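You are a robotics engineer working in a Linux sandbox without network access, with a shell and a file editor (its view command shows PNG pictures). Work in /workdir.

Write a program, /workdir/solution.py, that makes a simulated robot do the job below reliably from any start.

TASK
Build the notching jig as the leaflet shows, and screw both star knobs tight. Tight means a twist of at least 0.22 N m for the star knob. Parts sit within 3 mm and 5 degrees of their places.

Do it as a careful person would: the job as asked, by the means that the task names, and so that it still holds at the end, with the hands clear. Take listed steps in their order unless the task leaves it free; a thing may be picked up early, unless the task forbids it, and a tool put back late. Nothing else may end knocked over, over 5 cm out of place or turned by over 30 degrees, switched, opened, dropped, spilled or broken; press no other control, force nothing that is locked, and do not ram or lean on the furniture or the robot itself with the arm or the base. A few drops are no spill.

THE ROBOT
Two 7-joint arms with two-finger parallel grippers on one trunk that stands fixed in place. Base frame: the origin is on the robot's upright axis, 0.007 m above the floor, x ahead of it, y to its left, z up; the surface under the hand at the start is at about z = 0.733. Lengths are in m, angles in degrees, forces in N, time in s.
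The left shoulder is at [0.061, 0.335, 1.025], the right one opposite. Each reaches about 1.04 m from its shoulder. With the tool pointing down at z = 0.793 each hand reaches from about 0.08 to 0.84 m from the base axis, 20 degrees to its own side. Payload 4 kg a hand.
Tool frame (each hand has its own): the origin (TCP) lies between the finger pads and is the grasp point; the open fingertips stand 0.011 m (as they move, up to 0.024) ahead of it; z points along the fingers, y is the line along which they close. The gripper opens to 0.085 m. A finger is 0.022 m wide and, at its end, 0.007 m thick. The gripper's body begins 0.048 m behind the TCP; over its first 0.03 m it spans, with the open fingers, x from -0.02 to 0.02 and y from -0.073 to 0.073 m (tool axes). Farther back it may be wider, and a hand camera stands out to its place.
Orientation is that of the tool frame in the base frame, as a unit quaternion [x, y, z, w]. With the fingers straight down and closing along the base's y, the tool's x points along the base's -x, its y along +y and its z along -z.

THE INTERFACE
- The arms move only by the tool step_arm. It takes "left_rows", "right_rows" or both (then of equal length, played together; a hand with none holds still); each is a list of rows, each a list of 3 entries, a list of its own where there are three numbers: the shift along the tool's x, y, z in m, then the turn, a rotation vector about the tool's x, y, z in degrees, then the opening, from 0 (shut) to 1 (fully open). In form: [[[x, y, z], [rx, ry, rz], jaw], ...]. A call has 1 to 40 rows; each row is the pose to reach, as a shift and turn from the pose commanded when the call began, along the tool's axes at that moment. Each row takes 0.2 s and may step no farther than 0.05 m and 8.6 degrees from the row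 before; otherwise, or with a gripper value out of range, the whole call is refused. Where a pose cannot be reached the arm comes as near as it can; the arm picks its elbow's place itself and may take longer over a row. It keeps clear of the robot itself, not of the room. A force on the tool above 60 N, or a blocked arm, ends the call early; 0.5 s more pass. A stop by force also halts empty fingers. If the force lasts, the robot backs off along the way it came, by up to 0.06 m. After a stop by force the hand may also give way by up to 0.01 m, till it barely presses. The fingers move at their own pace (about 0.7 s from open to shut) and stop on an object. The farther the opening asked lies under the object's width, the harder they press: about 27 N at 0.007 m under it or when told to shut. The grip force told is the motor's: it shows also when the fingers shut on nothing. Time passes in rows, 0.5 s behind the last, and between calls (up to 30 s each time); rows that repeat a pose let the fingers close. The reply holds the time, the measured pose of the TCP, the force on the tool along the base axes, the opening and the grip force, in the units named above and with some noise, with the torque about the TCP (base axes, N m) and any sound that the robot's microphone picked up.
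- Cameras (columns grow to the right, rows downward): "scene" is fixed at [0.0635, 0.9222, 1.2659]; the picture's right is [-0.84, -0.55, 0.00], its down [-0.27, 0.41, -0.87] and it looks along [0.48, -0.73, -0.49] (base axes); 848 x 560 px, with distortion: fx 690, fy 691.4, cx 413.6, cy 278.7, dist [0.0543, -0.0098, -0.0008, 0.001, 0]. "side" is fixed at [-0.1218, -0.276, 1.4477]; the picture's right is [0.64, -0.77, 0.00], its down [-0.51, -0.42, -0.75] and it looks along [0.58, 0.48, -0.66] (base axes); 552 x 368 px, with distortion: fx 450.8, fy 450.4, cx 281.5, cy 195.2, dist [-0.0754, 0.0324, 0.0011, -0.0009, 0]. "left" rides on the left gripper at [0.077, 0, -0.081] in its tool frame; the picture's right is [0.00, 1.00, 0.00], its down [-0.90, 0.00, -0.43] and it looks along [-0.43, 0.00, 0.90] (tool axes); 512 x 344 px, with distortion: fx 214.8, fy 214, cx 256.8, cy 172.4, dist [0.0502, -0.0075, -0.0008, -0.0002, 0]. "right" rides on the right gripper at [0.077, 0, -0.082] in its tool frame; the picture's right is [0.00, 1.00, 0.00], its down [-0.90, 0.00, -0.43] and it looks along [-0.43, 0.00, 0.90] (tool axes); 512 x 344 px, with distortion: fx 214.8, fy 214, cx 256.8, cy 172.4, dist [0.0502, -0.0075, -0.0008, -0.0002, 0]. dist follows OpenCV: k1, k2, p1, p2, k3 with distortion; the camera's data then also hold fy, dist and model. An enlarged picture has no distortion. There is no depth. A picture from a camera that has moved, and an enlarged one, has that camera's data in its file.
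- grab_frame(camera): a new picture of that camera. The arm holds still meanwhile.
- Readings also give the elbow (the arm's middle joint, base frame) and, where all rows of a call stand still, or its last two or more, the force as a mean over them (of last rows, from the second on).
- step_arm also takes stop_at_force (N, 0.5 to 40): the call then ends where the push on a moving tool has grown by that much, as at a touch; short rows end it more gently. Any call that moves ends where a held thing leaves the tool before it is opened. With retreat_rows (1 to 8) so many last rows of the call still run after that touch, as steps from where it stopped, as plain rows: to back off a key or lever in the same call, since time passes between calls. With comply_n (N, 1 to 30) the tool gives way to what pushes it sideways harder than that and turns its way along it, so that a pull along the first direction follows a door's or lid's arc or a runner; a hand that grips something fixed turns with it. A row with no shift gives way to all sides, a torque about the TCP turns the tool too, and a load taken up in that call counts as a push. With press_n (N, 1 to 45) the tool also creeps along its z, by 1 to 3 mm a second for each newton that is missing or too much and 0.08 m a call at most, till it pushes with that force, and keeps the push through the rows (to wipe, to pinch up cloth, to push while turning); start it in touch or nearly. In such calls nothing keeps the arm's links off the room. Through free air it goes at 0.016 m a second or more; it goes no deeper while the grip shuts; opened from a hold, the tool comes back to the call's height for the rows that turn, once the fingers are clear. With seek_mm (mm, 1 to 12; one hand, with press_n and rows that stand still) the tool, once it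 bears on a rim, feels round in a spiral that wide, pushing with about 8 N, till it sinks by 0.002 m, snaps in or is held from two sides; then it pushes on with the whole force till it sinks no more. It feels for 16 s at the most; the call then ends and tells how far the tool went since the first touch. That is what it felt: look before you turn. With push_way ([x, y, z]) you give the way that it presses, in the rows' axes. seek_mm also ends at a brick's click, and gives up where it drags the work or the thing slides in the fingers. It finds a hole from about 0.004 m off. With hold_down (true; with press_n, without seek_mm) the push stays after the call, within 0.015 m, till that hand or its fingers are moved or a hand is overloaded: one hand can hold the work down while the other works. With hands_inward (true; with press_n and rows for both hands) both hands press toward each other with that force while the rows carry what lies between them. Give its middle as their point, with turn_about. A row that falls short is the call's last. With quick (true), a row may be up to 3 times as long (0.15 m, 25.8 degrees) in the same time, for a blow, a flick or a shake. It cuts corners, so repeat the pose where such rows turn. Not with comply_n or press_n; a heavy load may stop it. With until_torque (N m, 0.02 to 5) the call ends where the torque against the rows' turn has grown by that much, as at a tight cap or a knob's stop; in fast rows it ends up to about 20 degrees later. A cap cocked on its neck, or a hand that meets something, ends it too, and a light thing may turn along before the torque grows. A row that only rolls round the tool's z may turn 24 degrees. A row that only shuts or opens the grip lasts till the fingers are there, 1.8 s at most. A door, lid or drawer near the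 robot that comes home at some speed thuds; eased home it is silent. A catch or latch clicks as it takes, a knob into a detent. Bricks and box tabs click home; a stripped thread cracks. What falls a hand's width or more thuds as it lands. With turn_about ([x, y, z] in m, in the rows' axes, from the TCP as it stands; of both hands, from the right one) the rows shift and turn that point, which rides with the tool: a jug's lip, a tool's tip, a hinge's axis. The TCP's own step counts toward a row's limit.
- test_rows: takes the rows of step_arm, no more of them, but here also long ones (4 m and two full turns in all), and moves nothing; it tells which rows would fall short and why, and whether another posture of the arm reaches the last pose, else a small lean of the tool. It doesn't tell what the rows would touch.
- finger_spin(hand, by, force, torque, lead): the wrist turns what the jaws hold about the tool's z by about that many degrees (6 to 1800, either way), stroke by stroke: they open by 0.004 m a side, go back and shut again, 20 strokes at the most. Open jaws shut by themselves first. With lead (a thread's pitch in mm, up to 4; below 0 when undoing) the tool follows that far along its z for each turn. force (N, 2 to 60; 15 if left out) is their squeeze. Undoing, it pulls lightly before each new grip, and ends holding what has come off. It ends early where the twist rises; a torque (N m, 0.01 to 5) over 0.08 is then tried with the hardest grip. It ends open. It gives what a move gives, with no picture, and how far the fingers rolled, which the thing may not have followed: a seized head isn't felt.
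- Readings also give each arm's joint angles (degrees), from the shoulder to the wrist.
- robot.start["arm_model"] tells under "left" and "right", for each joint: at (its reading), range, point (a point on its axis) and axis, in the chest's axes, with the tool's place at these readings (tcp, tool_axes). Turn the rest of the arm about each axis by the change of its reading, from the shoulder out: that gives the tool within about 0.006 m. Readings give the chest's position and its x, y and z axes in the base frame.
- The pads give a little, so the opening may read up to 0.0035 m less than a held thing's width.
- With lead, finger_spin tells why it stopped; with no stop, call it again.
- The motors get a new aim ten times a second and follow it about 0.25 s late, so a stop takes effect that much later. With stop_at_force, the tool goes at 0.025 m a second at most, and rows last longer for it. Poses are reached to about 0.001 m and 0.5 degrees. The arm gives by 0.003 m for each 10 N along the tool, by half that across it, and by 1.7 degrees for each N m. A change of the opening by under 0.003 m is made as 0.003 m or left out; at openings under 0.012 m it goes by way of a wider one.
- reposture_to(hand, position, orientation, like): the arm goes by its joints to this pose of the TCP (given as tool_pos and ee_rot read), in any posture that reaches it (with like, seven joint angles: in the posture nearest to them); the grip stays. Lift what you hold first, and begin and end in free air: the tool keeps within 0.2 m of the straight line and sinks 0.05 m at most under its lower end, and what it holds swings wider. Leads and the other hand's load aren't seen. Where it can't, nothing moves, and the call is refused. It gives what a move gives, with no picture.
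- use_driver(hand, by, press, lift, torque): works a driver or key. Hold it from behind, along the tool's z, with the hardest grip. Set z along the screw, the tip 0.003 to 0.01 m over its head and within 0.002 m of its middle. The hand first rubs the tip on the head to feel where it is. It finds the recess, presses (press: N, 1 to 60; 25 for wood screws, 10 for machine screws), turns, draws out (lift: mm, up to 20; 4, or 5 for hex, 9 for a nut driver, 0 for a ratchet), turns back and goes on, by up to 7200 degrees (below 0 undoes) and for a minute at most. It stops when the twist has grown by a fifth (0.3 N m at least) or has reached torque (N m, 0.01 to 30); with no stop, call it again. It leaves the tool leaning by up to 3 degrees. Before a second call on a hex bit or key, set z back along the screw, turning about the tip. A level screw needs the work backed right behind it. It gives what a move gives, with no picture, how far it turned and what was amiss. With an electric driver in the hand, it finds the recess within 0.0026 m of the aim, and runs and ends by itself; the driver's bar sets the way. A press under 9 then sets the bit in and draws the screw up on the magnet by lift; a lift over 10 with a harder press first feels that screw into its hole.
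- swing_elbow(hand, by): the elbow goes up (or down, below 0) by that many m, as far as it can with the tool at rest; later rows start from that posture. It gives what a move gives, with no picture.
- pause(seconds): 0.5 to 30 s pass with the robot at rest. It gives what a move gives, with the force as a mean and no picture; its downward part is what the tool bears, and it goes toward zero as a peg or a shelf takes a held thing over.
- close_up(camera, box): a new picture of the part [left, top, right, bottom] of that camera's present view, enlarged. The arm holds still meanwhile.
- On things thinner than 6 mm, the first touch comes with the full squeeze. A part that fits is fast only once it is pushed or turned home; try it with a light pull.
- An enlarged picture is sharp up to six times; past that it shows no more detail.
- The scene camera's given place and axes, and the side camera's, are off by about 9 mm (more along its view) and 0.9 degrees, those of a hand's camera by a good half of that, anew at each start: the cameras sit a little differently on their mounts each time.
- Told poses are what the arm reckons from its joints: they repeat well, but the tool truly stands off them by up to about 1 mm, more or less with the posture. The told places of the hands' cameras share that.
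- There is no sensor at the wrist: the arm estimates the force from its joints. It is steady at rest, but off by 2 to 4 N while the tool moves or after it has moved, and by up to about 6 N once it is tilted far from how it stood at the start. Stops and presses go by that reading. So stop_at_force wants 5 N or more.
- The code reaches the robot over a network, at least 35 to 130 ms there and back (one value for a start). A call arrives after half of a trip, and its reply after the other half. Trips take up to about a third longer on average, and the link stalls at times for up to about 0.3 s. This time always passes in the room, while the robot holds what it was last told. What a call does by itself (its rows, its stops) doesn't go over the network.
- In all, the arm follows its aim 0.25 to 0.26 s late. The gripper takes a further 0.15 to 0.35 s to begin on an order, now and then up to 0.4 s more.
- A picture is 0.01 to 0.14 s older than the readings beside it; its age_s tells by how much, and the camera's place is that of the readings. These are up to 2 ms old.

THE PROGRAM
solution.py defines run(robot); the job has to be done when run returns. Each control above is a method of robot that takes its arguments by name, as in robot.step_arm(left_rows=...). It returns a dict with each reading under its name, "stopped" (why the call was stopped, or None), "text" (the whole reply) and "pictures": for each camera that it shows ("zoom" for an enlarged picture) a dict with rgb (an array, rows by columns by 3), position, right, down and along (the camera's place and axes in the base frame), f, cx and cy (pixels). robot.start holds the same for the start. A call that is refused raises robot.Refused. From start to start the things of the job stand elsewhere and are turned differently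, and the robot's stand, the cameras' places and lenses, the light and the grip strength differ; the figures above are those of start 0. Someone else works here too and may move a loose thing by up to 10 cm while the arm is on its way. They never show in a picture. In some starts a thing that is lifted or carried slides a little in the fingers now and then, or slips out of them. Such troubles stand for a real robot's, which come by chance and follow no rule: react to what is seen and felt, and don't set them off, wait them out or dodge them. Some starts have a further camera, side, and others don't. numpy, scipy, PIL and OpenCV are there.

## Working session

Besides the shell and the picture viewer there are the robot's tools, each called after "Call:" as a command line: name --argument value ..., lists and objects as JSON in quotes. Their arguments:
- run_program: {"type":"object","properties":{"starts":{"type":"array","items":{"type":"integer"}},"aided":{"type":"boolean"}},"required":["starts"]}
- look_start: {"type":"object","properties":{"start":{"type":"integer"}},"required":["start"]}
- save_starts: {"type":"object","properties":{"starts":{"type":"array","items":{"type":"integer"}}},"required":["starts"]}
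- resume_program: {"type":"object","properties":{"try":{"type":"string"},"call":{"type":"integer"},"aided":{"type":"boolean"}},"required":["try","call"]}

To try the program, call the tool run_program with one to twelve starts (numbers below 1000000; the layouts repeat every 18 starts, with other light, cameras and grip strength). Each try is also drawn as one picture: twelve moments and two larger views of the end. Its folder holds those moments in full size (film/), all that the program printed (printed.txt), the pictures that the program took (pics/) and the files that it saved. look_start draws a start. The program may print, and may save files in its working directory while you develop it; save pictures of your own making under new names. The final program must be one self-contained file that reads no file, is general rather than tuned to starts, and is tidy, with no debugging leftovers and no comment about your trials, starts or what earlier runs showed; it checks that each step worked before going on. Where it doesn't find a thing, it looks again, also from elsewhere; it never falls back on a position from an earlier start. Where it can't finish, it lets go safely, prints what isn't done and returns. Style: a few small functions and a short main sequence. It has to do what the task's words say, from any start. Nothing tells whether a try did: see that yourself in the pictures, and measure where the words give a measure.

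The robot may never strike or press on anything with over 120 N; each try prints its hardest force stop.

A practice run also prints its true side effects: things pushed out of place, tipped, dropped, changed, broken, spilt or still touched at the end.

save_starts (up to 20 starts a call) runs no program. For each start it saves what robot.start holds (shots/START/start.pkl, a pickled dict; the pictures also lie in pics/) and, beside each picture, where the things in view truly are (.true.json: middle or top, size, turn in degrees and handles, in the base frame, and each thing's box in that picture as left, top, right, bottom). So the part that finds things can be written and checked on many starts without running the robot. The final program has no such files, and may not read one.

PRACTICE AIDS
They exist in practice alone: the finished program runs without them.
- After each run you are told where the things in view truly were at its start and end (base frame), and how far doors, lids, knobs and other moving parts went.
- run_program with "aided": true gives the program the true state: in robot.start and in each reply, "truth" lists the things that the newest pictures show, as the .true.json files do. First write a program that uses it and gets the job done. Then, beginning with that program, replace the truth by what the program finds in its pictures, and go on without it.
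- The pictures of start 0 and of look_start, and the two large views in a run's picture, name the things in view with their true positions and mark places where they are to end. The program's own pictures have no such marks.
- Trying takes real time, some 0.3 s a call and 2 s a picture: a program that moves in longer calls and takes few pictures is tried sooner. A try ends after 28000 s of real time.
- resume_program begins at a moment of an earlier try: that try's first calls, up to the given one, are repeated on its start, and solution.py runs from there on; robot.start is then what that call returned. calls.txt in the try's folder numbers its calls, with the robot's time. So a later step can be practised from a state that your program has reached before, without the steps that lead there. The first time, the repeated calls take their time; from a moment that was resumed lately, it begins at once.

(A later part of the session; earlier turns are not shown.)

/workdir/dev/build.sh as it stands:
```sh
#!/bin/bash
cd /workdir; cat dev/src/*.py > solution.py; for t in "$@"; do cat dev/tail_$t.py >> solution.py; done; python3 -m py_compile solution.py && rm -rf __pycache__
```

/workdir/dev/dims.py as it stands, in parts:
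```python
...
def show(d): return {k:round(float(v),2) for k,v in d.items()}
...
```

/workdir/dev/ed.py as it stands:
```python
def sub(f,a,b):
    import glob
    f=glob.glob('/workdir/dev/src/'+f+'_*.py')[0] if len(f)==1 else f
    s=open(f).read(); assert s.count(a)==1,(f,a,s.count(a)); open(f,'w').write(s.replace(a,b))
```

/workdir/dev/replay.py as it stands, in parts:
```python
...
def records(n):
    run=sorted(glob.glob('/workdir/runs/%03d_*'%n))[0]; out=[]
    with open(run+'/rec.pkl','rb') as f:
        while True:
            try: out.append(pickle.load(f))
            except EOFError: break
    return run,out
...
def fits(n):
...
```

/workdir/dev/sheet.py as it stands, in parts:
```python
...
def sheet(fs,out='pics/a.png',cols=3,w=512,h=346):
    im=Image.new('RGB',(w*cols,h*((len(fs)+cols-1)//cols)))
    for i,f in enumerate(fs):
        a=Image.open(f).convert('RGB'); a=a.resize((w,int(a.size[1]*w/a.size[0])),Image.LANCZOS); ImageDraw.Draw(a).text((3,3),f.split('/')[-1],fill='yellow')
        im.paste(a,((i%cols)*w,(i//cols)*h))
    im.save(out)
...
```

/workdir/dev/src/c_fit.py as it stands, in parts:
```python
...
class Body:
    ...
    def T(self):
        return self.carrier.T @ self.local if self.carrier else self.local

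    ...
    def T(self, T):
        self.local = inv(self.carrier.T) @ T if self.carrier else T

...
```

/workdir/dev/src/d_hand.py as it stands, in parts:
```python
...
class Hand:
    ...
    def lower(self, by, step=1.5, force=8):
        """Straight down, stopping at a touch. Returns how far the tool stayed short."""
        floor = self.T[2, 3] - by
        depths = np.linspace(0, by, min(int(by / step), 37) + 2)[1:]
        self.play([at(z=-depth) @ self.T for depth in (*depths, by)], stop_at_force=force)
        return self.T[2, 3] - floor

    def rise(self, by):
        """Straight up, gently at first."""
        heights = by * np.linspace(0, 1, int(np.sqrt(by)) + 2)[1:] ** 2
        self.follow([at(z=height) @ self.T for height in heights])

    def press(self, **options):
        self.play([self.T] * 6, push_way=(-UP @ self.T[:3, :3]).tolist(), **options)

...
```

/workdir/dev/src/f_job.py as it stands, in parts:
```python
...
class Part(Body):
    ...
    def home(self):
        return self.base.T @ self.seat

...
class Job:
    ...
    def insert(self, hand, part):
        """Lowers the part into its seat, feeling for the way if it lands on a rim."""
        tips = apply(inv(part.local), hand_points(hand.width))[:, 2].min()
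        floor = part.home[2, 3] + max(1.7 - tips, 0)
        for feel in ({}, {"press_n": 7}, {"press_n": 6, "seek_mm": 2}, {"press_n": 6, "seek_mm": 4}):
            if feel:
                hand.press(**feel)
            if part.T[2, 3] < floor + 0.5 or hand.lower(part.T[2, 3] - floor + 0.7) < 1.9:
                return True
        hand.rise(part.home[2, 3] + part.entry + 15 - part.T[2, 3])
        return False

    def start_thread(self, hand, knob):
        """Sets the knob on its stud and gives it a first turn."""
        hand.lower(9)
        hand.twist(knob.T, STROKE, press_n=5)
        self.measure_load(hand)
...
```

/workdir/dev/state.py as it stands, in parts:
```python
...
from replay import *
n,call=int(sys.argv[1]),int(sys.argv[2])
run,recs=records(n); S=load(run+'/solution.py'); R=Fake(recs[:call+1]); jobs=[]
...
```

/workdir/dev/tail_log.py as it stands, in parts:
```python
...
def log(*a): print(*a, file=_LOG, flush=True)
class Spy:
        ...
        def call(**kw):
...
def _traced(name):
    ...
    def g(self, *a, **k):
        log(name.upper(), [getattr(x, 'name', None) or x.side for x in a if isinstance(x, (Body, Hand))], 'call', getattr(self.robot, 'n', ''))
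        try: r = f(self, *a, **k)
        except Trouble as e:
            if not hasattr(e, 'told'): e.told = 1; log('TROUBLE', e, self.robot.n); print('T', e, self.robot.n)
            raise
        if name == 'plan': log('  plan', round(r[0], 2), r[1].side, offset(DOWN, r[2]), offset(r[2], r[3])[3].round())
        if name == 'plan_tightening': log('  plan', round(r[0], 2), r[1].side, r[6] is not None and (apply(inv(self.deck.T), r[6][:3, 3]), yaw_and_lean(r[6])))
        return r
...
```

```bash
cd /workdir && sed -i "s|    run=sorted(glob.glob('/workdir/runs/%03d_\*'%n))\[0\]; out=\[\]|    a,_,b=str(n).partition('_'); run=sorted(glob.glob('/workdir/runs/%03d_start%s'%(int(a),b or '*')))[0]; out=[]|" dev/replay.py && sed -i 's/n,call=int(sys.argv\[1\]),/n,call=sys.argv[1],/' dev/state.py && cat dev/show.py dev/sheet.py && cat > dev/lg.sh <<'EOF'
#!/bin/bash
# condensed log: lg.sh RUN[_START] [width]
a=${1%%_*}; b='*'; [[ $1 == *_* ]] && b=${1##*_}
f=$(ls -d /workdir/runs/$(printf %03d $a)_start$b | head -1)/log.txt
grep -v '^   #.* step [lr] [0-9]*r \[[^]]*\] \[[^]]*\]  -> .*\]  *$' $f | sed -E "s/ q \[[^]]*\]//; s/stopped in row ([0-9]+) \((left|right) hand\): /STOP\1 /; s/the force on the tool changed.*/force/; s/ +/ /g; s/\[ /[/g; s/ \]/]/g; s/ 0\.[0-9]s / /; s/'//g" | cut -c1-${2:-170}
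EOF
cat > dev/tr.py <<'EOF'
"""tr.py RUN name a b: truth of a thing along the calls"""
import sys; sys.path.insert(0,'/workdir/dev')
from replay import *
run,recs=records(sys.argv[1]); last=None
for i in range(int(sys.argv[3]),min(len(recs),int(sys.argv[4])+1)):
    n,kw,r=recs[i]; t=[(t['centre'],t['yaw'],t['tilt']) for t in r.get('truth',[]) if sys.argv[2] in t['name'] and 'holder' not in t['name']]
    s='left' if 'left_rows' in kw else 'right' if 'right_rows' in kw else None
    if t!=last and s: print(i,s[0],r[s+'_tool_pos'],r[s+'_gripper_width'],t,(r['stopped'] or '')[:70]); last=t
EOF
python3 dev/tr.py 21_1 fence 72 84; echo; python3 dev/tr.py 21_1 bridge 470 480; echo;  python3 dev/tr.py 21_2 washer 102 116; echo; python3 dev/tr.py 21_5 stop 472 492; du -sh runs/021_start1
```

```text
"""show.py RUN call[:part[:k]] ...: overlays after the (k-th) fit at these calls"""
import sys; sys.path.insert(0,'/workdir/dev')
from replay import *; import vis
S,recs,F=fits(int(sys.argv[1])); ims=[]; lab=[]
if len(sys.argv)==2:
    print([(e['call'],e['parts'][0].name[:5],round(float(e['q']),2)) for e in F]); sys.exit()
for a in sys.argv[2:]:
    a=a.split(':'); es=[e for e in F if e['call']>=int(a[0]) and (len(a)<2 or e['parts'][0].name.startswith(a[1]))]
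    e=es[int(a[2]) if len(a)>2 else 0]; restore(e,'after')
    for v in e['views']:
        ims.append(vis.overlay(S,v,e['parts'],e['scene'],fingers=False)); lab.append(f"{e['call']} {e['parts'][0].name} {e['q']:.2f}")
vis.sheet(ims,labels=lab)
import sys,glob
from PIL import Image,ImageDraw
def sheet(fs,out='pics/a.png',cols=3,w=512,h=346):
    im=Image.new('RGB',(w*cols,h*((len(fs)+cols-1)//cols)))
    for i,f in enumerate(fs):
        a=Image.open(f).convert('RGB'); a=a.resize((w,int(a.size[1]*w/a.size[0])),Image.LANCZOS); ImageDraw.Draw(a).text((3,3),f.split('/')[-1],fill='yellow')
        im.paste(a,((i%cols)*w,(i//cols)*h))
    im.save(out)
if __name__=='__main__':
    run=sorted(glob.glob('runs/%03d_*'%int(sys.argv[1])))[0]
    fs=[f for f in sorted(glob.glob(run+'/pics/*.png')) if '/000_' not in f]
    if len(sys.argv)>2: 
        a,b=int(sys.argv[2]),int(sys.argv[3]); fs=[f for f in fs if a<=int(f.split('/')[-1].split('_')[0])<=b]
    cols=int(sys.argv[4]) if len(sys.argv)>4 else 3
    w=int(sys.argv[5]) if len(sys.argv)>5 else 512
    sheet(fs,cols=cols,w=w,h=int(w*346/512))
72 l [0.449, 0.2889, 0.9047] 0.02 [([0.45, 0.289, 0.883], -9.0, 0)] 
73 l [0.4498, 0.1774, 0.9039] 0.02 [([0.45, 0.177, 0.873], -118.0, 0)] 
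74 l [0.4517, 0.1145, 0.904] 0.02 [([0.451, 0.115, 0.873], -179.0, 0)] 
79 l [0.4514, 0.0747, 0.8837] 0.02 [([0.451, 0.075, 0.852], -179.0, 1)] 
82 l [0.4526, 0.0739, 0.8839] 0.02 [([0.452, 0.074, 0.853], -178.0, 0)] 
83 l [0.4523, 0.0749, 0.8837] 0.02 [([0.452, 0.075, 0.853], -178.0, 1)] 
84 l [0.4525, 0.0738, 0.884] 0.02 [([0.452, 0.074, 0.853], -179.0, 1)] 

471 l [0.5001, 0.368, 0.8181] 0.0301 [([0.5, 0.368, 0.763], -11.0, 0)] 
474 l [0.5013, 0.3683, 0.775] 0.0179 [([0.501, 0.368, 0.763], -11.0, 0)] 
476 l [0.5011, 0.3679, 0.8267] 0.0 [([0.499, 0.366, 0.763], -11.0, 0)] stopped in row 8 (left hand): the held thing left the tool; the comman

102 l [0.7882, 0.0018, 0.7957] 0.0232 [([0.794, -0.001, 0.775], -97.0, 0), ([0.788, -0.054, 0.775], -97.0, 0)] 
104 l [0.7884, 0.0017, 0.8798] 0.0232 [([0.795, -0.001, 0.86], -97.0, 0), ([0.788, -0.054, 0.775], -97.0, 0)] 
105 l [0.7663, 0.1998, 0.8805] 0.0232 [([0.769, 0.2, 0.861], -43.0, 4), ([0.788, -0.054, 0.775], -97.0, 0)] 
109 l [0.7667, 0.2004, 0.8496] 0.0232 [([0.771, 0.203, 0.83], -43.0, 4), ([0.788, -0.054, 0.775], -97.0, 0)] 
113 l [0.7666, 0.2004, 0.8486] 0.0232 [([0.771, 0.202, 0.829], -43.0, 4), ([0.788, -0.054, 0.775], -97.0, 0)] 
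114 l [0.7662, 0.2004, 0.8387] 0.0232 [([0.771, 0.203, 0.819], -43.0, 3), ([0.788, -0.054, 0.775], -97.0, 0)] 
115 l [0.7664, 0.2004, 0.8392] 0.0332 [([0.771, 0.203, 0.813], -43.0, 0), ([0.788, -0.054, 0.775], -97.0, 0)] 

472 l [0.714, 0.2109, 0.8183] 0.0404 [([0.716, 0.216, 0.794], -16.0, 13)] 
473 l [0.7149, 0.212, 0.8175] 0.0404 [([0.717, 0.217, 0.794], -20.0, 14)] 
474 l [0.7149, 0.2118, 0.8175] 0.0404 [([0.717, 0.217, 0.794], -19.0, 14)] 
475 l [0.7133, 0.2071, 0.8612] 0.0404 [([0.715, 0.213, 0.838], -19.0, 14)] 
476 l [0.7128, 0.2111, 0.8989] 0.0404 [([0.715, 0.216, 0.876], -16.0, 14)] 
480 l [0.7136, 0.2101, 0.8567] 0.0404 [([0.714, 0.211, 0.832], -20.0, 4)] 
484 l [0.7139, 0.2123, 0.8561] 0.0404 [([0.714, 0.212, 0.832], -20.0, 0)] 
485 l [0.7145, 0.2115, 0.8557] 0.0404 [([0.714, 0.211, 0.832], -20.0, 0)] 
486 l [0.7139, 0.2122, 0.8567] 0.0404 [([0.714, 0.212, 0.833], -20.0, 0)] 
487 l [0.7145, 0.2112, 0.8554] 0.0404 [([0.714, 0.211, 0.831], -20.0, 0)] 
488 l [0.7139, 0.2121, 0.8564] 0.0404 [([0.714, 0.212, 0.832], -20.0, 0)] 
489 l [0.7145, 0.2118, 0.8218] 0.0404 [([0.715, 0.212, 0.798], -20.0, 0)] stopped in row 29 (left hand): the force on the tool changed by as muc
491 l [0.7147, 0.2117, 0.8205] 0.0404 [([0.715, 0.212, 0.797], -20.0, 3)] stopped in row 6 (left hand): the force on the tool changed by as much
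492 l [0.7128, 0.2119, 0.8139] 0.0404 [([0.713, 0.212, 0.79], -20.0, 3)] stopped in row 6 (left hand): it sank and bears again, or is held from
105M	runs/021_start1
```

```bash
cd /workdir && df -h . | tail -1; nproc; cat > dev/ins.sh <<'EOF'
#!/bin/bash
# summary of insertions
for d in "$@"; do echo -n "$(basename $d): "; awk '/^INSERT/{gsub(/.*, .|.\] call.*/,""); printf "| %s ", substr($0,1,5); on=1; next} /^[A-Z]/{on=0} on && /seek_mm/{printf "S"; next} on && /press_n/{printf "P"; next} on && /stop_at_force/{printf (/stopped/ ? "f" : "l")}' $d/log.txt; echo; done
EOF
chmod +x dev/ins.sh; dev/ins.sh runs/019* runs/021*; dev/lg.sh 21_5 200 | awk '/^MOUNT \[stop/{on=1} /^MOUNT \[bridge/{on=0} on'; dev/lg.sh 21_2 | grep -B6 -A2 TROUBLE
```

```text
/dev/vda        252G  2.6G   79G   4% /
2
019_start0: | index l| fence l| washe l| washe l| stop  fPfS| bridg l
021_start1: | index l| fence l| washe l| washe l| stop  l| bridg l
021_start2: | index fP| fence l| washe l| washe l| stop  l| bridg l
021_start3: | index l| fence l| washe l| washe l| stop  fPfSl| bridg fP
021_start4: | index l| fence fPl| washe l| washe l| stop  fPfS| bridg l
021_start5: | index l| fence l| washe l| washe l| stop  fPlSlSl| stop  fPfSl| bridg l
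021_start6: | index l| fence l| washe l| washe l| stop  fPfS| bridg l
MOUNT [stop block] call 441
PLAN [stop block] call 441
 plan 1.64 left [-0. 4.07 -49.17 15.69 15.69 -89.] 0.0
PLAN [stop block] call 441
 plan 1.64 left [-0. 4.07 -49.17 15.69 15.69 -89.] 0.0
PICK [stop block] call 441
 fit [stop block] 1 r4 q=0.71 [-0.02 0.31 0.02 -0.03 0.01 -0.61] @ [563.78 -222.78 742.02] 40.39
 fit [stop block] 1 r2 q=0.75 [-0.05 -0.09 -0.12 0.02 0. 0.24] @ [563.81 -222.87 741.9] 40.62
 #450 t=846.8 step l 13r [-11.98 -0.07 32.49] [-0. 0. 0.] {stop_at_force: 8} -> [561.1 -219.7 791.] F [-0.9, 1.1, 0.6] Tz 0.07 w 52.8 0.1 
 fit [stop block] 1 r2 q=0.83 [-0.14 0.13 0. 0. 0. 0.36] @ [563.62 -222.86 741.9] 40.48
PRESENT [left, stop block] call 453
 agreement [stop block] 0.82
 fit [stop block] 1 r4 q=0.77 [-0.03 0.02 0.69 0.67 0.22 -0.17] @ [711.96 214.95 851.42] 164.24
 fit [stop block] 1 r4 q=0.78 [-0.02 1.07 3.48 0.67 0.2 -0.18] @ [711.96 214.94 851.4] 164.23
 fit [stop block] 1 r4 q=0.84 [0. 2.13 6.09 0.61 0.05 -0.14] @ [711.94 214.92 851.19] 164.27
 fit [deck] 2 r6 q=0.98 [-0.67 0.59 0. -0. 0. -0.08] @ [641.25 165.35 741.84] -105.7
 fit [fence] 2 r6 q=0.89 [0.1 -0.22 -0.01 0. -0. -0.04] @ [696.09 149.26 761.76] -105.83
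 agreement [stop block] 0.8
 fit [stop block] 1 r4 q=0.82 [-0.04 -0.1 0.7 0.5 0.24 -0.13] @ [714.96 214.73 809.65] 164.24
 fit [stop block] 1 r4 q=0.81 [-0.02 0.94 3.48 0.49 0.21 -0.12] @ [714.95 214.73 809.61] 164.24
 fit [stop block] 1 r4 q=0.87 [-0. 1.99 6.08 0.41 0.06 -0.06] @ [714.94 214.71 809.39] 164.31
 fit [deck] 2 r2 q=0.91 [0.19 -0.2 0. 0. 0. 0.] @ [641.01 165.22 741.84] -105.69
 fit [fence] 2 r2 q=0.85 [-0.11 0.18 -0.01 0. -0. 0.12] @ [696.06 149.19 761.75] -105.7
INSERT [left, stop block] call 467
 #468 t=871.4 step l 30r [-14.71 -0.08 40.76] [0. -0. -0.] {stop_at_force: 8} -> [713.4 210.9 823.] F [-0.4, -1.0, 0.0] Tz -0.12 w 40.4 20.5 STOP28 force
 #469 t=873.1 step l 6r [0. 0. 0.] [0. -0. -0.] {press_n: 7} -> [713.6 210.8 822.9] F [-2.7, -0.8, 6.9] Tz -0.07 w 40.4 20.5 
 #470 t=875.1 step l 7r [-2.96 -0.02 8.03] [-0. 0. 0.] {stop_at_force: 8} -> [713.9 211.5 818.4] F [-3.8, 0.2, 12.5] Tz 0.08 w 40.4 21.0 
 #471 t=891.9 step l 6r [-0. 0. 0.] [-0. -0. 0.] {press_n: 6, seek_mm: 2} -> [714.2 210.8 818.3] F [2.3, -2.3, 3.9] Tz -0.08 w 40.4 20.4 {the left tool went since the first touch: [0.0002, -0.0006, -0
 #472 t=893.2 step l 4r [-1.37 -0.01 3.71] [-0. 0. 0.] {stop_at_force: 8} -> [714. 210.9 818.3] F [-0.7, -2.0, 8.1] Tz -0.03 w 40.4 20.6 
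 #473 t=910.0 step l 6r [0. 0. 0.] [0. 0. -0.] {press_n: 6, seek_mm: 4} -> [714.9 212. 817.5] F [0.9, 2.8, 3.5] Tz 0.01 w 40.4 20.7 {the left tool went since the first touch: [0.0009, 0.0012, -0.0007]
 #474 t=911.3 step l 4r [-1.09 0. 2.96] [0. -0. -0.] {stop_at_force: 8} -> [714.9 211.8 817.5] F [-1.3, 3.8, 7.8] Tz -0.22 w 40.4 20.7 
PRESENT [left, stop block] call 475
 agreement [stop block] 0.13
 fit [stop block] 1 r4 q=0.44 [-0.07 -5.56 3.34 -10.64 0.09 -0.07] @ [715.75 220.07 853.05] 164.23
 fit [stop block] 1 r4 q=0.36 [-0.36 -7.85 -10.6 -11.08 0.58 -0.02] @ [717.02 223.17 836.3] 164.22
 fit [stop block] 1 r4 q=0.36 [-0.3 -7.05 -8.32 -11.51 0.44 -0.11] @ [717.04 223.41 835.77] 164.15
 SLID stop block [-0.07 -5.56 3.34 -10.64 0.09 -0.07]
 fit [deck] 2 r6 q=0.92 [-1.25 -4.58 0.01 -0. 0.01 -4.4] @ [636.94 167.66 741.85] -110.1
 fit [fence] 2 r6 q=0.89 [0.09 -0.05 -0.01 0.01 -0. -0.06] @ [690.52 147.39 761.75] -110.17
 agreement [stop block] 0.42
 fit [stop block] 1 r4 q=0.91 [0. -1.61 -0.5 -3.58 0.09 -0.27] @ [715.02 212.46 809.15] 159.57
 fit [stop block] 1 r4 q=0.90 [0.01 -1.11 2.45 -3.59 0.08 -0.26] @ [715.02 212.45 809.13] 159.59
 fit [stop block] 1 r4 q=0.90 [0.01 -0.62 5.42 -3.58 0.09 -0.25] @ [715.02 212.46 809.14] 159.59
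 SLID stop block [0. -1.61 -0.5 -3.58 0.09 -0.27]
 fit [deck] 2 r2 q=0.93 [0.04 0.23 -0.01 0. 0. 0.02] @ [637.14 167.55 741.84] -110.07
 fit [fence] 2 r2 q=0.83 [-0.02 0.17 -0.03 0. -0.01 0.12] @ [690.89 147.26 761.72] -110.03
INSERT [left, stop block] call 488
 #489 t=929.6 step l 31r [-4.55 -0.08 43.7] [-0. 0. 0.] {stop_at_force: 8} -> [714.5 211.8 821.8] F [-0.8, -1.0, -0.3] Tz -0.13 w 40.4 20.8 STOP29 force
 #490 t=931.4 step l 6r [-0. 0. 0.] [-0. 0. 0.] {press_n: 7} -> [714.6 211.8 821.7] F [-1.9, -1.6, 6.0] Tz -0.11 w 40.4 21.3 
 #491 t=933.1 step l 8r [-1. -0.02 9.18] [-0. -0. -0.] {stop_at_force: 8} -> [714.7 211.7 820.5] F [0.2, -0.6, -1.1] Tz -0.12 w 40.4 20.7 STOP6 force
 #492 t=937.5 step l 6r [-0. 0. 0.] [-0. 0. 0.] {press_n: 6, seek_mm: 2} -> [712.8 211.9 813.9] F [-0.2, -0.1, 0.2] Tz -0.12 w 40.4 21.0 STOP6 it sank and bears again, or is held from two sides; the c
 #493 t=938.5 step l 2r [-0.15 -0. 1.43] [0. 0. -0.] {stop_at_force: 8} -> [712.8 211.9 813.8] F [-0.4, -0.2, 1.8] Tz -0.12 w 40.4 20.7 
CHECK_SEAT [left, stop block] call 495
 fit [deck] 2 r4 q=0.97 [0.62 -0.92 0.01 0. 0. 0.16] @ [636.06 167.28 741.85] -109.91
 fit [stop block] 2 r2 q=0.89 [0.28 0.19 0. 0.01 -0. -0.17] @ [712.65 211. 765.76] 159.96
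 plan 0.97 left [-0. 0. -28.62 0. 0. 90.] 0.0
PLAN [star knob] call 163
 plan 0.97 left [-0. 0. -28.62 0. 0. 90.] 0.0
PICK [star knob] call 163
 fit [star knob] 1 r4 q=0.94 [-0.42 -1.52 -0.06 0.01 0.01 -0.66] @ [602.4 -7.21 749.94] -123.66
 fit [star knob] 1 r2 q=0.00 [-1.14 0.5 0. 0. 0. 1.61] @ [603.45 -6.54 749.94] -122.05
TROUBLE the star knob is not where it was expected 167
SURVEY [] call 173
 #174 t=287.0 repo r -> [330.1 -500.1 1059.9] F [2.3, 0.9, 0.0] Tz 0.06 w 44.0 0.1 
```

```bash
cd /workdir && python3 - <<'EOF'
import sys,re; sys.path.insert(0,'dev')
from ed import sub
sub('f','''        for feel in ({}, {"press_n": 7}, {"press_n": 6, "seek_mm": 2}, {"press_n": 6, "seek_mm": 4}):
            if feel:
                hand.press(**feel)
            if part.T[2, 3] < floor + 0.5 or hand.lower(part.T[2, 3] - floor + 0.7) < 1.9:
                return True
        hand.rise(part.home[2, 3] + part.entry + 15 - part.T[2, 3])
        return False
''','''        hand.lower(part.T[2, 3] - floor + 0.7)
        for seek in (2, 2, 4):
            if part.T[2, 3] > floor + 1.5:
                hand.press(press_n=7, seek_mm=seek)
        if part.T[2, 3] <= floor + 1.5:
            return True
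        hand.rise(part.home[2, 3] + part.entry + 15 - part.T[2, 3])
        return False
''')
sub('dev/show.py','fits(int(sys.argv[1]))','fits(sys.argv[1])')
sub('dev/sheet.py',"run=sorted(glob.glob('runs/%03d_*'%int(sys.argv[1])))[0]","a,_,b=sys.argv[1].partition('_'); run=sorted(glob.glob('runs/%03d_start%s'%(int(a),b or '*')))[0]")
sub('dev/tail_log.py',"print('T', e, self.robot.n)","print('T', str(e)[:100], self.robot.n)")
EOF
dev/build.sh log aided
```

```text
(no output)
```

Call:
run_program --starts '[7,8,9,10,11,12,13,14,15,16,17]' --aided true

```text
start 7: the program ran to its end; ended at 967 s after 526 calls; force stops 0; side effects: none; picture: runs/022_start7/film.png
truly, at the start (base frame, m): jig deck middle [0.389, 0.217, 0.768], turned 180.0 degrees; low bridge middle [0.383, 0.526, 0.751], turned -160.0 degrees; dark index block middle [0.343, -0.044, 0.741], turned -169.0 degrees; notched fence middle [0.433, 0.363, 0.763], turned 10.0 degrees; stop block middle [0.317, -0.163, 0.756], turned -123.0 degrees; washer middle [0.563, 0.028, 0.757], turned -113.0 degrees; washer middle [0.543, -0.021, 0.757], turned -113.0 degrees; star knob middle [0.288, -0.03, 0.744], turned -163.0 degrees; star knob middle [0.409, 0.031, 0.744], turned -88.0 degrees; washer holder middle [0.543, -0.02, 0.746], turned -113.0 degrees; leaflet middle [0.767, 0.123, 0.865], turned -86.0 degrees
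truly, at the end (base frame, m): jig deck middle [0.389, 0.22, 0.768], turned 178.0 degrees; low bridge middle [0.391, 0.29, 0.771], turned 178.0 degrees; dark index block middle [0.335, 0.173, 0.755], turned 178.0 degrees; notched fence middle [0.387, 0.162, 0.783], turned 178.0 degrees; stop block middle [0.455, 0.159, 0.78], turned -92.0 degrees; washer middle [0.512, 0.157, 0.795], turned -78.0 degrees; washer middle [0.262, 0.166, 0.795], turned -145.0 degrees; star knob middle [0.513, 0.157, 0.809], turned -30.0 degrees; star knob middle [0.263, 0.167, 0.809], turned 34.0 degrees; dark wedge middle [0.328, 0.656, 0.776], turned -91.0 degrees; dark wedge middle [0.328, 0.716, 0.776], turned -91.0 degrees; wedge holder middle [0.328, 0.686, 0.747], turned -91.0 degrees
SLID fence [ 1.17 -0.31 -4.5   0.09 -3.72  0.18] 85
SLID star knob [-0.06  0.48  1.55  0.65  0.38 -0.27] 169
TW 0.44; TW 0.52; T the left hand's move ended early (stopped in row 13 (left hand): the held thing left the tool; the c 472
SLID bridge [ 0.77 -0.16 -0.61 -0.28  0.29  0.01] 512

start 8: the program ran to its end; ended at 1024 s after 559 calls; force stops 0; side effects: none; picture: runs/022_start8/film.png
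truly, at the start (base frame, m): jig deck middle [0.425, 0.105, 0.781], turned -174.0 degrees; low bridge middle [0.502, 0.452, 0.763], turned -12.0 degrees; dark index block middle [0.375, -0.027, 0.753], turned 69.0 degrees; notched fence middle [0.485, 0.278, 0.775], turned -9.0 degrees; stop block middle [0.393, -0.237, 0.768], turned 125.0 degrees; washer middle [0.511, -0.084, 0.77], turned -53.0 degrees; washer middle [0.544, -0.127, 0.77], turned -53.0 degrees; star knob middle [0.393, -0.126, 0.757], turned 143.0 degrees; star knob middle [0.556, -0.255, 0.757], turned -62.0 degrees; washer holder middle [0.543, -0.126, 0.759], turned -53.0 degrees
truly, at the end (base frame, m): jig deck middle [0.428, 0.107, 0.781], turned -174.0 degrees; low bridge middle [0.421, 0.177, 0.783], turned 6.0 degrees; dark index block middle [0.381, 0.054, 0.767], turned 6.0 degrees; notched fence middle [0.434, 0.05, 0.795], turned -174.0 degrees; stop block middle [0.502, 0.057, 0.792], turned -84.0 degrees; washer middle [0.558, 0.063, 0.808], turned 4.0 degrees; washer middle [0.31, 0.037, 0.808], turned -68.0 degrees; star knob middle [0.558, 0.061, 0.822], turned -100.0 degrees; star knob middle [0.311, 0.038, 0.822], turned 45.0 degrees; dark wedge middle [0.326, 0.582, 0.788], turned -84.0 degrees; dark wedge middle [0.32, 0.641, 0.788], turned -84.0 degrees; wedge holder middle [0.323, 0.611, 0.759], turned -84.0 degrees
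T the left hand's move ended early (stopped in row 11 (left hand): the held thing left the tool; the c 48
SLID washer [-0.28 -0.03  1.28 -0.13 -0.01  0.  ] 160
TW 0.53; TW 0.57; SLID stop block [ 0.13 -0.14 -1.73 -0.13 -0.1  -0.03] 486
T the left hand's move ended early (stopped in row 11 (left hand): the held thing left the tool; the c 514

start 9: the program ran to its end; ended at 899 s after 497 calls; force stops 0; side effects: none; picture: runs/022_start9/film.png
truly, at the start (base frame, m): jig deck middle [0.404, 0.029, 0.779], turned 4.0 degrees; low bridge middle [0.472, 0.373, 0.762], turned 4.0 degrees; dark index block middle [0.305, -0.291, 0.752], turned -34.0 degrees; notched fence middle [0.465, 0.23, 0.774], turned 16.0 degrees; stop block middle [0.345, -0.132, 0.767], turned -93.0 degrees; washer middle [0.536, -0.123, 0.768], turned -96.0 degrees; washer middle [0.53, -0.177, 0.768], turned -96.0 degrees; star knob middle [0.566, -0.307, 0.755], turned -97.0 degrees; star knob middle [0.359, -0.232, 0.755], turned -55.0 degrees; washer holder middle [0.53, -0.175, 0.757], turned -96.0 degrees; leaflet middle [0.743, -0.018, 0.875], turned -95.0 degrees
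truly, at the end (base frame, m): jig deck middle [0.403, 0.028, 0.779], turned 4.0 degrees; low bridge middle [0.408, -0.042, 0.782], turned 4.0 degrees; dark index block middle [0.452, 0.079, 0.766], turned 4.0 degrees; notched fence middle [0.399, 0.086, 0.794], turned 4.0 degrees; stop block middle [0.331, 0.082, 0.791], turned -86.0 degrees; washer middle [0.275, 0.078, 0.806], turned -110.0 degrees; washer middle [0.525, 0.094, 0.806], turned -100.0 degrees; star knob middle [0.275, 0.079, 0.82], turned 81.0 degrees; star knob middle [0.525, 0.095, 0.82], turned 71.0 degrees; dark wedge middle [0.36, 0.559, 0.787], turned -92.0 degrees; dark wedge middle [0.362, 0.619, 0.787], turned -92.0 degrees; wedge holder middle [0.361, 0.589, 0.758], turned -92.0 degrees
SLID fence [-0.24  0.06 -6.91  0.09 -0.24  0.12] 80
SLID star knob [-0.1   0.32  3.65 -0.13  0.36  0.04] 174
TW 0.51; SLID star knob [-0.05 -1.39  3.89 -1.16  0.39  0.52] 323
SLID star knob [-0.04 -0.44  5.13 -0.44  0.13  0.02] 330
TW 0.54;

start 10: the program ran to its end; ended at 623 s after 337 calls; force stops 0; side effects: none; picture: runs/022_start10/film.png
truly, at the start (base frame, m): jig deck middle [0.48, 0.294, 0.779], turned -83.0 degrees; low bridge middle [0.513, 0.583, 0.761], turned 29.0 degrees; dark index block middle [0.414, 0.078, 0.751], turned 92.0 degrees; notched fence middle [0.325, 0.393, 0.773], turned -85.0 degrees; stop block middle [0.64, 0.253, 0.766], turned 131.0 degrees; washer middle [0.592, 0.079, 0.768], turned -79.0 degrees; washer middle [0.603, 0.026, 0.768], turned -79.0 degrees; star knob middle [0.49, -0.088, 0.755], turned -155.0 degrees; star knob middle [0.653, 0.189, 0.755], turned 21.0 degrees; washer holder middle [0.602, 0.028, 0.757],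 turned -79.0 degrees; leaflet middle [0.81, 0.302, 0.875], turned -84.0 degrees
truly, at the end (base frame, m): jig deck middle [0.483, 0.295, 0.779], turned -84.0 degrees; low bridge middle [0.513, 0.583, 0.761], turned 29.0 degrees; dark index block middle [0.536, 0.248, 0.765], turned 96.0 degrees; notched fence middle [0.54, 0.302, 0.793], turned -84.0 degrees; stop block middle [0.64, 0.253, 0.766], turned 131.0 degrees; washer middle [0.528, 0.426, 0.806], turned 41.0 degrees; washer middle [0.554, 0.177, 0.806], turned 106.0 degrees; star knob middle [0.529, 0.425, 0.82], turned -14.0 degrees; star knob middle [0.555, 0.177, 0.827], turned -13.0 degrees; washer holder middle [0.602, 0.028, 0.757], turned -79.0 degrees; leaflet middle [0.81, 0.302, 0.875], turned -84.0 degrees; dark wedge middle [0.332, 0.74, 0.786], turned -83.0 degrees; wedge holder middle [0.328, 0.77, 0.757], turned -83.0 degrees; dark wedge middle [0.325, 0.799, 0.786], turned -83.0 degrees
TW 0.43; T the right hand's move ended early (out of reach) 332
END the right hand's move ended early (out of reach) 337

start 11: the program ran to its end; ended at 946 s after 499 calls; force stops 0; side effects: none; picture: runs/022_start11/film.png
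truly, at the start (base frame, m): jig deck middle [0.408, 0.181, 0.779], turned 94.0 degrees; low bridge middle [0.37, 0.462, 0.762], turned -176.0 degrees; dark index block middle [0.368, -0.059, 0.752], turned 9.0 degrees; notched fence middle [0.353, 0.363, 0.774], turned 7.0 degrees; stop block middle [0.566, 0.273, 0.767], turned -142.0 degrees; washer middle [0.55, -0.052, 0.768], turned -92.0 degrees; washer middle [0.549, -0.106, 0.768], turned -92.0 degrees; star knob middle [0.425, -0.067, 0.755], turned 72.0 degrees; star knob middle [0.292, 0.003, 0.755], turned -163.0 degrees; leaflet middle [0.735, 0.142, 0.875], turned -84.0 degrees; washer holder middle [0.549, -0.104, 0.757], turned -92.0 degrees
truly, at the end (base frame, m): jig deck middle [0.41, 0.182, 0.779], turned 94.0 degrees; low bridge middle [0.48, 0.187, 0.782], turned 94.0 degrees; dark index block middle [0.358, 0.231, 0.766], turned -86.0 degrees; notched fence middle [0.352, 0.178, 0.794], turned 94.0 degrees; stop block middle [0.357, 0.11, 0.791], turned -176.0 degrees; washer middle [0.36, 0.053, 0.806], turned -31.0 degrees; washer middle [0.343, 0.303, 0.806], turned -122.0 degrees; star knob middle [0.359, 0.054, 0.82], turned 171.0 degrees; star knob middle [0.345, 0.303, 0.82], turned 24.0 degrees; dark wedge middle [0.281, 0.622, 0.787], turned -85.0 degrees; dark wedge middle [0.276, 0.681, 0.787], turned -85.0 degrees; wedge holder middle [0.278, 0.652, 0.758], turned -85.0 degrees
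SLID fence [-0.8  -0.03 -0.63  0.1   0.01 -0.06] 82
TW 0.5; TW 0.58;

start 12: the program ran to its end; ended at 907 s after 466 calls; force stops 0; side effects: none; picture: runs/022_start12/film.png
truly, at the start (base frame, m): jig deck middle [0.454, 0.189, 0.779], turned 27.0 degrees; low bridge middle [0.531, 0.498, 0.762], turned -15.0 degrees; dark index block middle [0.599, 0.02, 0.752], turned -27.0 degrees; notched fence middle [0.385, 0.369, 0.774], turned -176.0 degrees; stop block middle [0.343, -0.195, 0.767], turned 179.0 degrees; washer middle [0.524, -0.035, 0.768], turned -87.0 degrees; washer middle [0.526, -0.089, 0.768], turned -87.0 degrees; star knob middle [0.369, -0.112, 0.755], turned 142.0 degrees; star knob middle [0.386, -0.041, 0.755], turned 4.0 degrees; washer holder middle [0.526, -0.087, 0.757], turned -87.0 degrees; leaflet middle [0.785, 0.084, 0.876], turned -83.0 degrees
truly, at the end (base frame, m): jig deck middle [0.459, 0.194, 0.779], turned 27.0 degrees; low bridge middle [0.531, 0.498, 0.762], turned -15.0 degrees; dark index block middle [0.484, 0.261, 0.766], turned 27.0 degrees; notched fence middle [0.433, 0.247, 0.794], turned 27.0 degrees; stop block middle [0.343, -0.195, 0.767], turned 179.0 degrees; washer middle [0.321, 0.189, 0.806], turned -98.0 degrees; washer middle [0.544, 0.303, 0.806], turned -14.0 degrees; star knob middle [0.321, 0.188, 0.82], turned -131.0 degrees; star knob middle [0.386, -0.041, 0.755], turned 4.0 degrees; dark wedge middle [0.312, 0.639, 0.787], turned -87.0 degrees; leaflet middle [0.785, 0.084, 0.876], turned -83.0 degrees; washer holder middle [0.526, -0.087, 0.757], turned -87.0 degrees; dark wedge middle [0.309, 0.699, 0.787], turned -87.0 degrees; wedge holder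 middle [0.31, 0.669, 0.758], turned -87.0 degrees
TW 0.34; T the right hand's move ended early (out of reach) 290
TW 0.8; T the right hand's move ended early (out of reach) 341
TW 0.92; T the right hand's move ended early (out of reach) 391
TW 0.78; T the right hand's move ended early (out of reach) 445
END gave up 466

start 13: the program ran to its end; ended at 923 s after 504 calls; force stops 0; side effects: none; picture: runs/022_start13/film.png
truly, at the start (base frame, m): jig deck middle [0.472, 0.043, 0.771], turned -92.0 degrees; low bridge middle [0.532, 0.363, 0.754], turned -2.0 degrees; dark index block middle [0.616, 0.002, 0.744], turned 89.0 degrees; notched fence middle [0.437, 0.265, 0.766], turned 168.0 degrees; stop block middle [0.341, -0.104, 0.759], turned 28.0 degrees; washer middle [0.498, -0.206, 0.76], turned -89.0 degrees; washer middle [0.499, -0.26, 0.76], turned -89.0 degrees; star knob middle [0.324, 0.139, 0.747], turned -61.0 degrees; star knob middle [0.412, -0.224, 0.747], turned -108.0 degrees; washer holder middle [0.499, -0.258, 0.749], turned -89.0 degrees; leaflet middle [0.795, 0.026, 0.867], turned -87.0 degrees; dark wedge middle [0.395, 0.506, 0.779], turned -92.0 degrees
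truly, at the end (base frame, m): jig deck middle [0.475, 0.042, 0.771], turned -93.0 degrees; low bridge middle [0.405, 0.046, 0.774], turned -93.0 degrees; dark index block middle [0.52, -0.012, 0.758], turned 87.0 degrees; notched fence middle [0.533, 0.038, 0.786], turned -93.0 degrees; stop block middle [0.537, 0.106, 0.783], turned -4.0 degrees; washer middle [0.54, 0.164, 0.798], turned -138.0 degrees; washer middle [0.526, -0.086, 0.798], turned 7.0 degrees; star knob middle [0.542, 0.163, 0.812], turned -18.0 degrees; star knob middle [0.527, -0.086, 0.812], turned -18.0 degrees; dark wedge middle [0.395, 0.506, 0.779], turned -92.0 degrees; dark wedge middle [0.397, 0.566, 0.779], turned -92.0 degrees; wedge holder middle [0.396, 0.536, 0.75], turned -92.0 degrees; washer holder middle [0.499, -0.258, 0.749], turned -89.0 degrees
TW 0.43; SLID star knob [-0.2   0.96 -2.23 -0.31  0.65 -0.37] 333
TW 0.38; SLID stop block [ 0.13  0.93 -1.2   0.06  0.11  0.03] 461

start 14: the program ran to its end; ended at 125 s after 68 calls; force stops 0; side effects: none; picture: runs/022_start14/film.png
truly, at the start (base frame, m): jig deck middle [0.545, 0.065, 0.772], turned 175.0 degrees; low bridge middle [0.521, 0.386, 0.755], turned 157.0 degrees; dark index block middle [0.316, -0.088, 0.745], turned 161.0 degrees; notched fence middle [0.53, 0.252, 0.767], turned 170.0 degrees; stop block middle [0.428, -0.111, 0.76], turned 109.0 degrees; washer middle [0.624, -0.162, 0.761], turned -91.0 degrees; washer middle [0.623, -0.216, 0.761], turned -91.0 degrees; star knob middle [0.336, 0.117, 0.748], turned -20.0 degrees; star knob middle [0.53, -0.139, 0.748], turned 64.0 degrees; washer holder middle [0.623, -0.214, 0.75], turned -91.0 degrees; leaflet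 middle [0.849, 0.026, 0.868], turned -96.0 degrees; dark wedge middle [0.457, 0.544, 0.78], turned -96.0 degrees
truly, at the end (base frame, m): jig deck middle [0.545, 0.065, 0.772], turned 175.0 degrees; low bridge middle [0.521, 0.386, 0.755], turned 157.0 degrees; dark index block middle [0.354, -0.06, 0.739], turned -137.0 degrees; notched fence middle [0.53, 0.252, 0.767], turned 170.0 degrees; stop block middle [0.428, -0.111, 0.76], turned 109.0 degrees; washer middle [0.624, -0.162, 0.761], turned -91.0 degrees; washer middle [0.623, -0.216, 0.761], turned -91.0 degrees; star knob middle [0.336, 0.117, 0.748], turned -20.0 degrees; star knob middle [0.53, -0.139, 0.748], turned 64.0 degrees; dark wedge middle [0.457, 0.544, 0.78], turned -96.0 degrees; dark wedge middle [0.464, 0.604, 0.78], turned -96.0 degrees; wedge holder middle [0.461, 0.574, 0.751], turned -96.0 degrees; leaflet middle [0.849, 0.026, 0.868], turned -96.0 degrees; washer holder middle [0.623, -0.214, 0.75], turned -91.0 degrees
SOUND thud 47
T the left hand's move ended early (stopped in row 5 (left hand): the held thing left the tool; the co 47
END dark index block tipped 68

start 15: the program ran to its end; ended at 1100 s after 577 calls; force stops 0; side effects: none; picture: runs/022_start15/film.png
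truly, at the start (base frame, m): jig deck middle [0.37, 0.169, 0.779], turned -93.0 degrees; low bridge middle [0.47, 0.528, 0.761], turned 1.0 degrees; dark index block middle [0.699, -0.096, 0.751], turned -46.0 degrees; notched fence middle [0.518, 0.281, 0.773], turned 91.0 degrees; stop block middle [0.554, -0.014, 0.766], turned -3.0 degrees; washer middle [0.514, -0.106, 0.768], turned -100.0 degrees; washer middle [0.504, -0.16, 0.768], turned -100.0 degrees; star knob middle [0.379, -0.15, 0.755], turned -11.0 degrees; star knob middle [0.299, -0.095, 0.755], turned 38.0 degrees; washer holder middle [0.505, -0.158, 0.757], turned -100.0 degrees; leaflet middle [0.767, 0.18, 0.875], turned -90.0 degrees
truly, at the end (base frame, m): jig deck middle [0.37, 0.172, 0.779], turned -93.0 degrees; low bridge middle [0.3, 0.176, 0.781], turned -93.0 degrees; dark index block middle [0.415, 0.117, 0.765], turned 87.0 degrees; notched fence middle [0.428, 0.169, 0.793], turned -94.0 degrees; stop block middle [0.432, 0.237, 0.79], turned -4.0 degrees; washer middle [0.436, 0.293, 0.806], turned -144.0 degrees; washer middle [0.421, 0.045, 0.806], turned -27.0 degrees; star knob middle [0.434, 0.295, 0.82], turned 130.0 degrees; star knob middle [0.42, 0.045, 0.82], turned 126.0 degrees; dark wedge middle [0.282, 0.596, 0.786], turned -84.0 degrees; dark wedge middle [0.276, 0.656, 0.786], turned -84.0 degrees; wedge holder middle [0.279, 0.626, 0.757], turned -84.0 degrees
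SLID washer [-0.39  0.    2.27  0.04 -0.35 -0.  ] 114
TW 0.53; TW 0.62; SLID stop block [ 0.15 -0.26 -2.49 -0.27 -0.15  0.21] 465
T the bridge is not where it was expected 486
SOUND thud 521
T the left hand's move ended early (stopped in row 5 (left hand): the held thing left the tool; the co 521
SLID bridge [ 0.15 -0.01 -0.13 -0.02  0.3  -0.05] 555

start 16: the program ran to its end; ended at 921 s after 477 calls; force stops 0; side effects: none; picture: runs/022_start16/film.png
truly, at the start (base frame, m): jig deck middle [0.657, 0.198, 0.785], turned 9.0 degrees; low bridge middle [0.873, 0.397, 0.767], turned -41.0 degrees; dark index block middle [0.398, -0.135, 0.757], turned 69.0 degrees; notched fence middle [0.776, 0.376, 0.779], turned -42.0 degrees; stop block middle [0.432, -0.071, 0.772], turned 168.0 degrees; washer middle [0.635, -0.092, 0.774], turned -127.0 degrees; washer middle [0.602, -0.135, 0.774], turned -127.0 degrees; star knob middle [0.502, 0.016, 0.761], turned 39.0 degrees; star knob middle [0.377, -0.015, 0.761], turned 76.0 degrees; washer holder middle [0.604, -0.134, 0.763], turned -127.0 degrees
truly, at the end (base frame, m): jig deck middle [0.626, 0.204, 0.785], turned 9.0 degrees; low bridge middle [0.873, 0.397, 0.767], turned -41.0 degrees; dark index block middle [0.67, 0.26, 0.771], turned 8.0 degrees; notched fence middle [0.617, 0.262, 0.799], turned 8.0 degrees; stop block middle [0.432, -0.071, 0.772], turned 168.0 degrees; washer middle [0.494, 0.244, 0.812], turned -69.0 degrees; washer middle [0.741, 0.281, 0.812], turned -69.0 degrees; star knob middle [0.492, 0.244, 0.826], turned 140.0 degrees; star knob middle [0.377, -0.015, 0.761], turned 76.0 degrees; washer holder middle [0.604, -0.134, 0.763], turned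 -127.0 degrees; leaflet middle [0.85, -0.095, 0.881], turned -127.0 degrees
TW 0.34; T the right hand's move ended early (out of reach) 305
TW 0.74; T the right hand's move ended early (out of reach) 356
TW 0.69; T the right hand's move ended early (out of reach) 406
TW 0.69; T the right hand's move ended early (out of reach) 456
END gave up 477

start 17: the program ran to its end; ended at 1073 s after 572 calls; force stops 0; side effects: none; picture: runs/022_start17/film.png
truly, at the start (base frame, m): jig deck middle [0.379, 0.261, 0.778], turned 101.0 degrees; low bridge middle [0.412, 0.566, 0.76], turned -171.0 degrees; dark index block middle [0.61, 0.188, 0.75], turned 33.0 degrees; notched fence middle [0.463, 0.482, 0.772], turned 2.0 degrees; stop block middle [0.405, -0.094, 0.765], turned 79.0 degrees; washer middle [0.595, -0.005, 0.767], turned -100.0 degrees; washer middle [0.585, -0.058, 0.767], turned -100.0 degrees; star knob middle [0.354, 0.042, 0.754], turned -131.0 degrees; star knob middle [0.43, 0.0, 0.754], turned 140.0 degrees; leaflet middle [0.759, 0.407, 0.874], turned -82.0 degrees; washer holder middle [0.586, -0.056, 0.756], turned -100.0 degrees
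truly, at the end (base frame, m): jig deck middle [0.383, 0.262, 0.778], turned 101.0 degrees; low bridge middle [0.452, 0.275, 0.78], turned 101.0 degrees; dark index block middle [0.327, 0.305, 0.764], turned 101.0 degrees; notched fence middle [0.326, 0.252, 0.792], turned 101.0 degrees; stop block middle [0.339, 0.185, 0.789], turned -170.0 degrees; washer middle [0.35, 0.129, 0.805], turned -30.0 degrees; washer middle [0.303, 0.375, 0.805], turned -19.0 degrees; star knob middle [0.351, 0.128, 0.819], turned -42.0 degrees; star knob middle [0.302, 0.374, 0.819], turned 175.0 degrees; dark wedge middle [0.308, 0.69, 0.785], turned -84.0 degrees; dark wedge middle [0.302, 0.75, 0.785], turned -84.0 degrees; wedge holder middle [0.305, 0.72, 0.756], turned -84.0 degrees
T the fence is not where it was expected 71
SLID fence [-0.56 -0.11 -0.57 -0.1  -0.2  -0.15] 107
TW 0.62; T the star knob is not where it was expected 340
TW 0.59;
```

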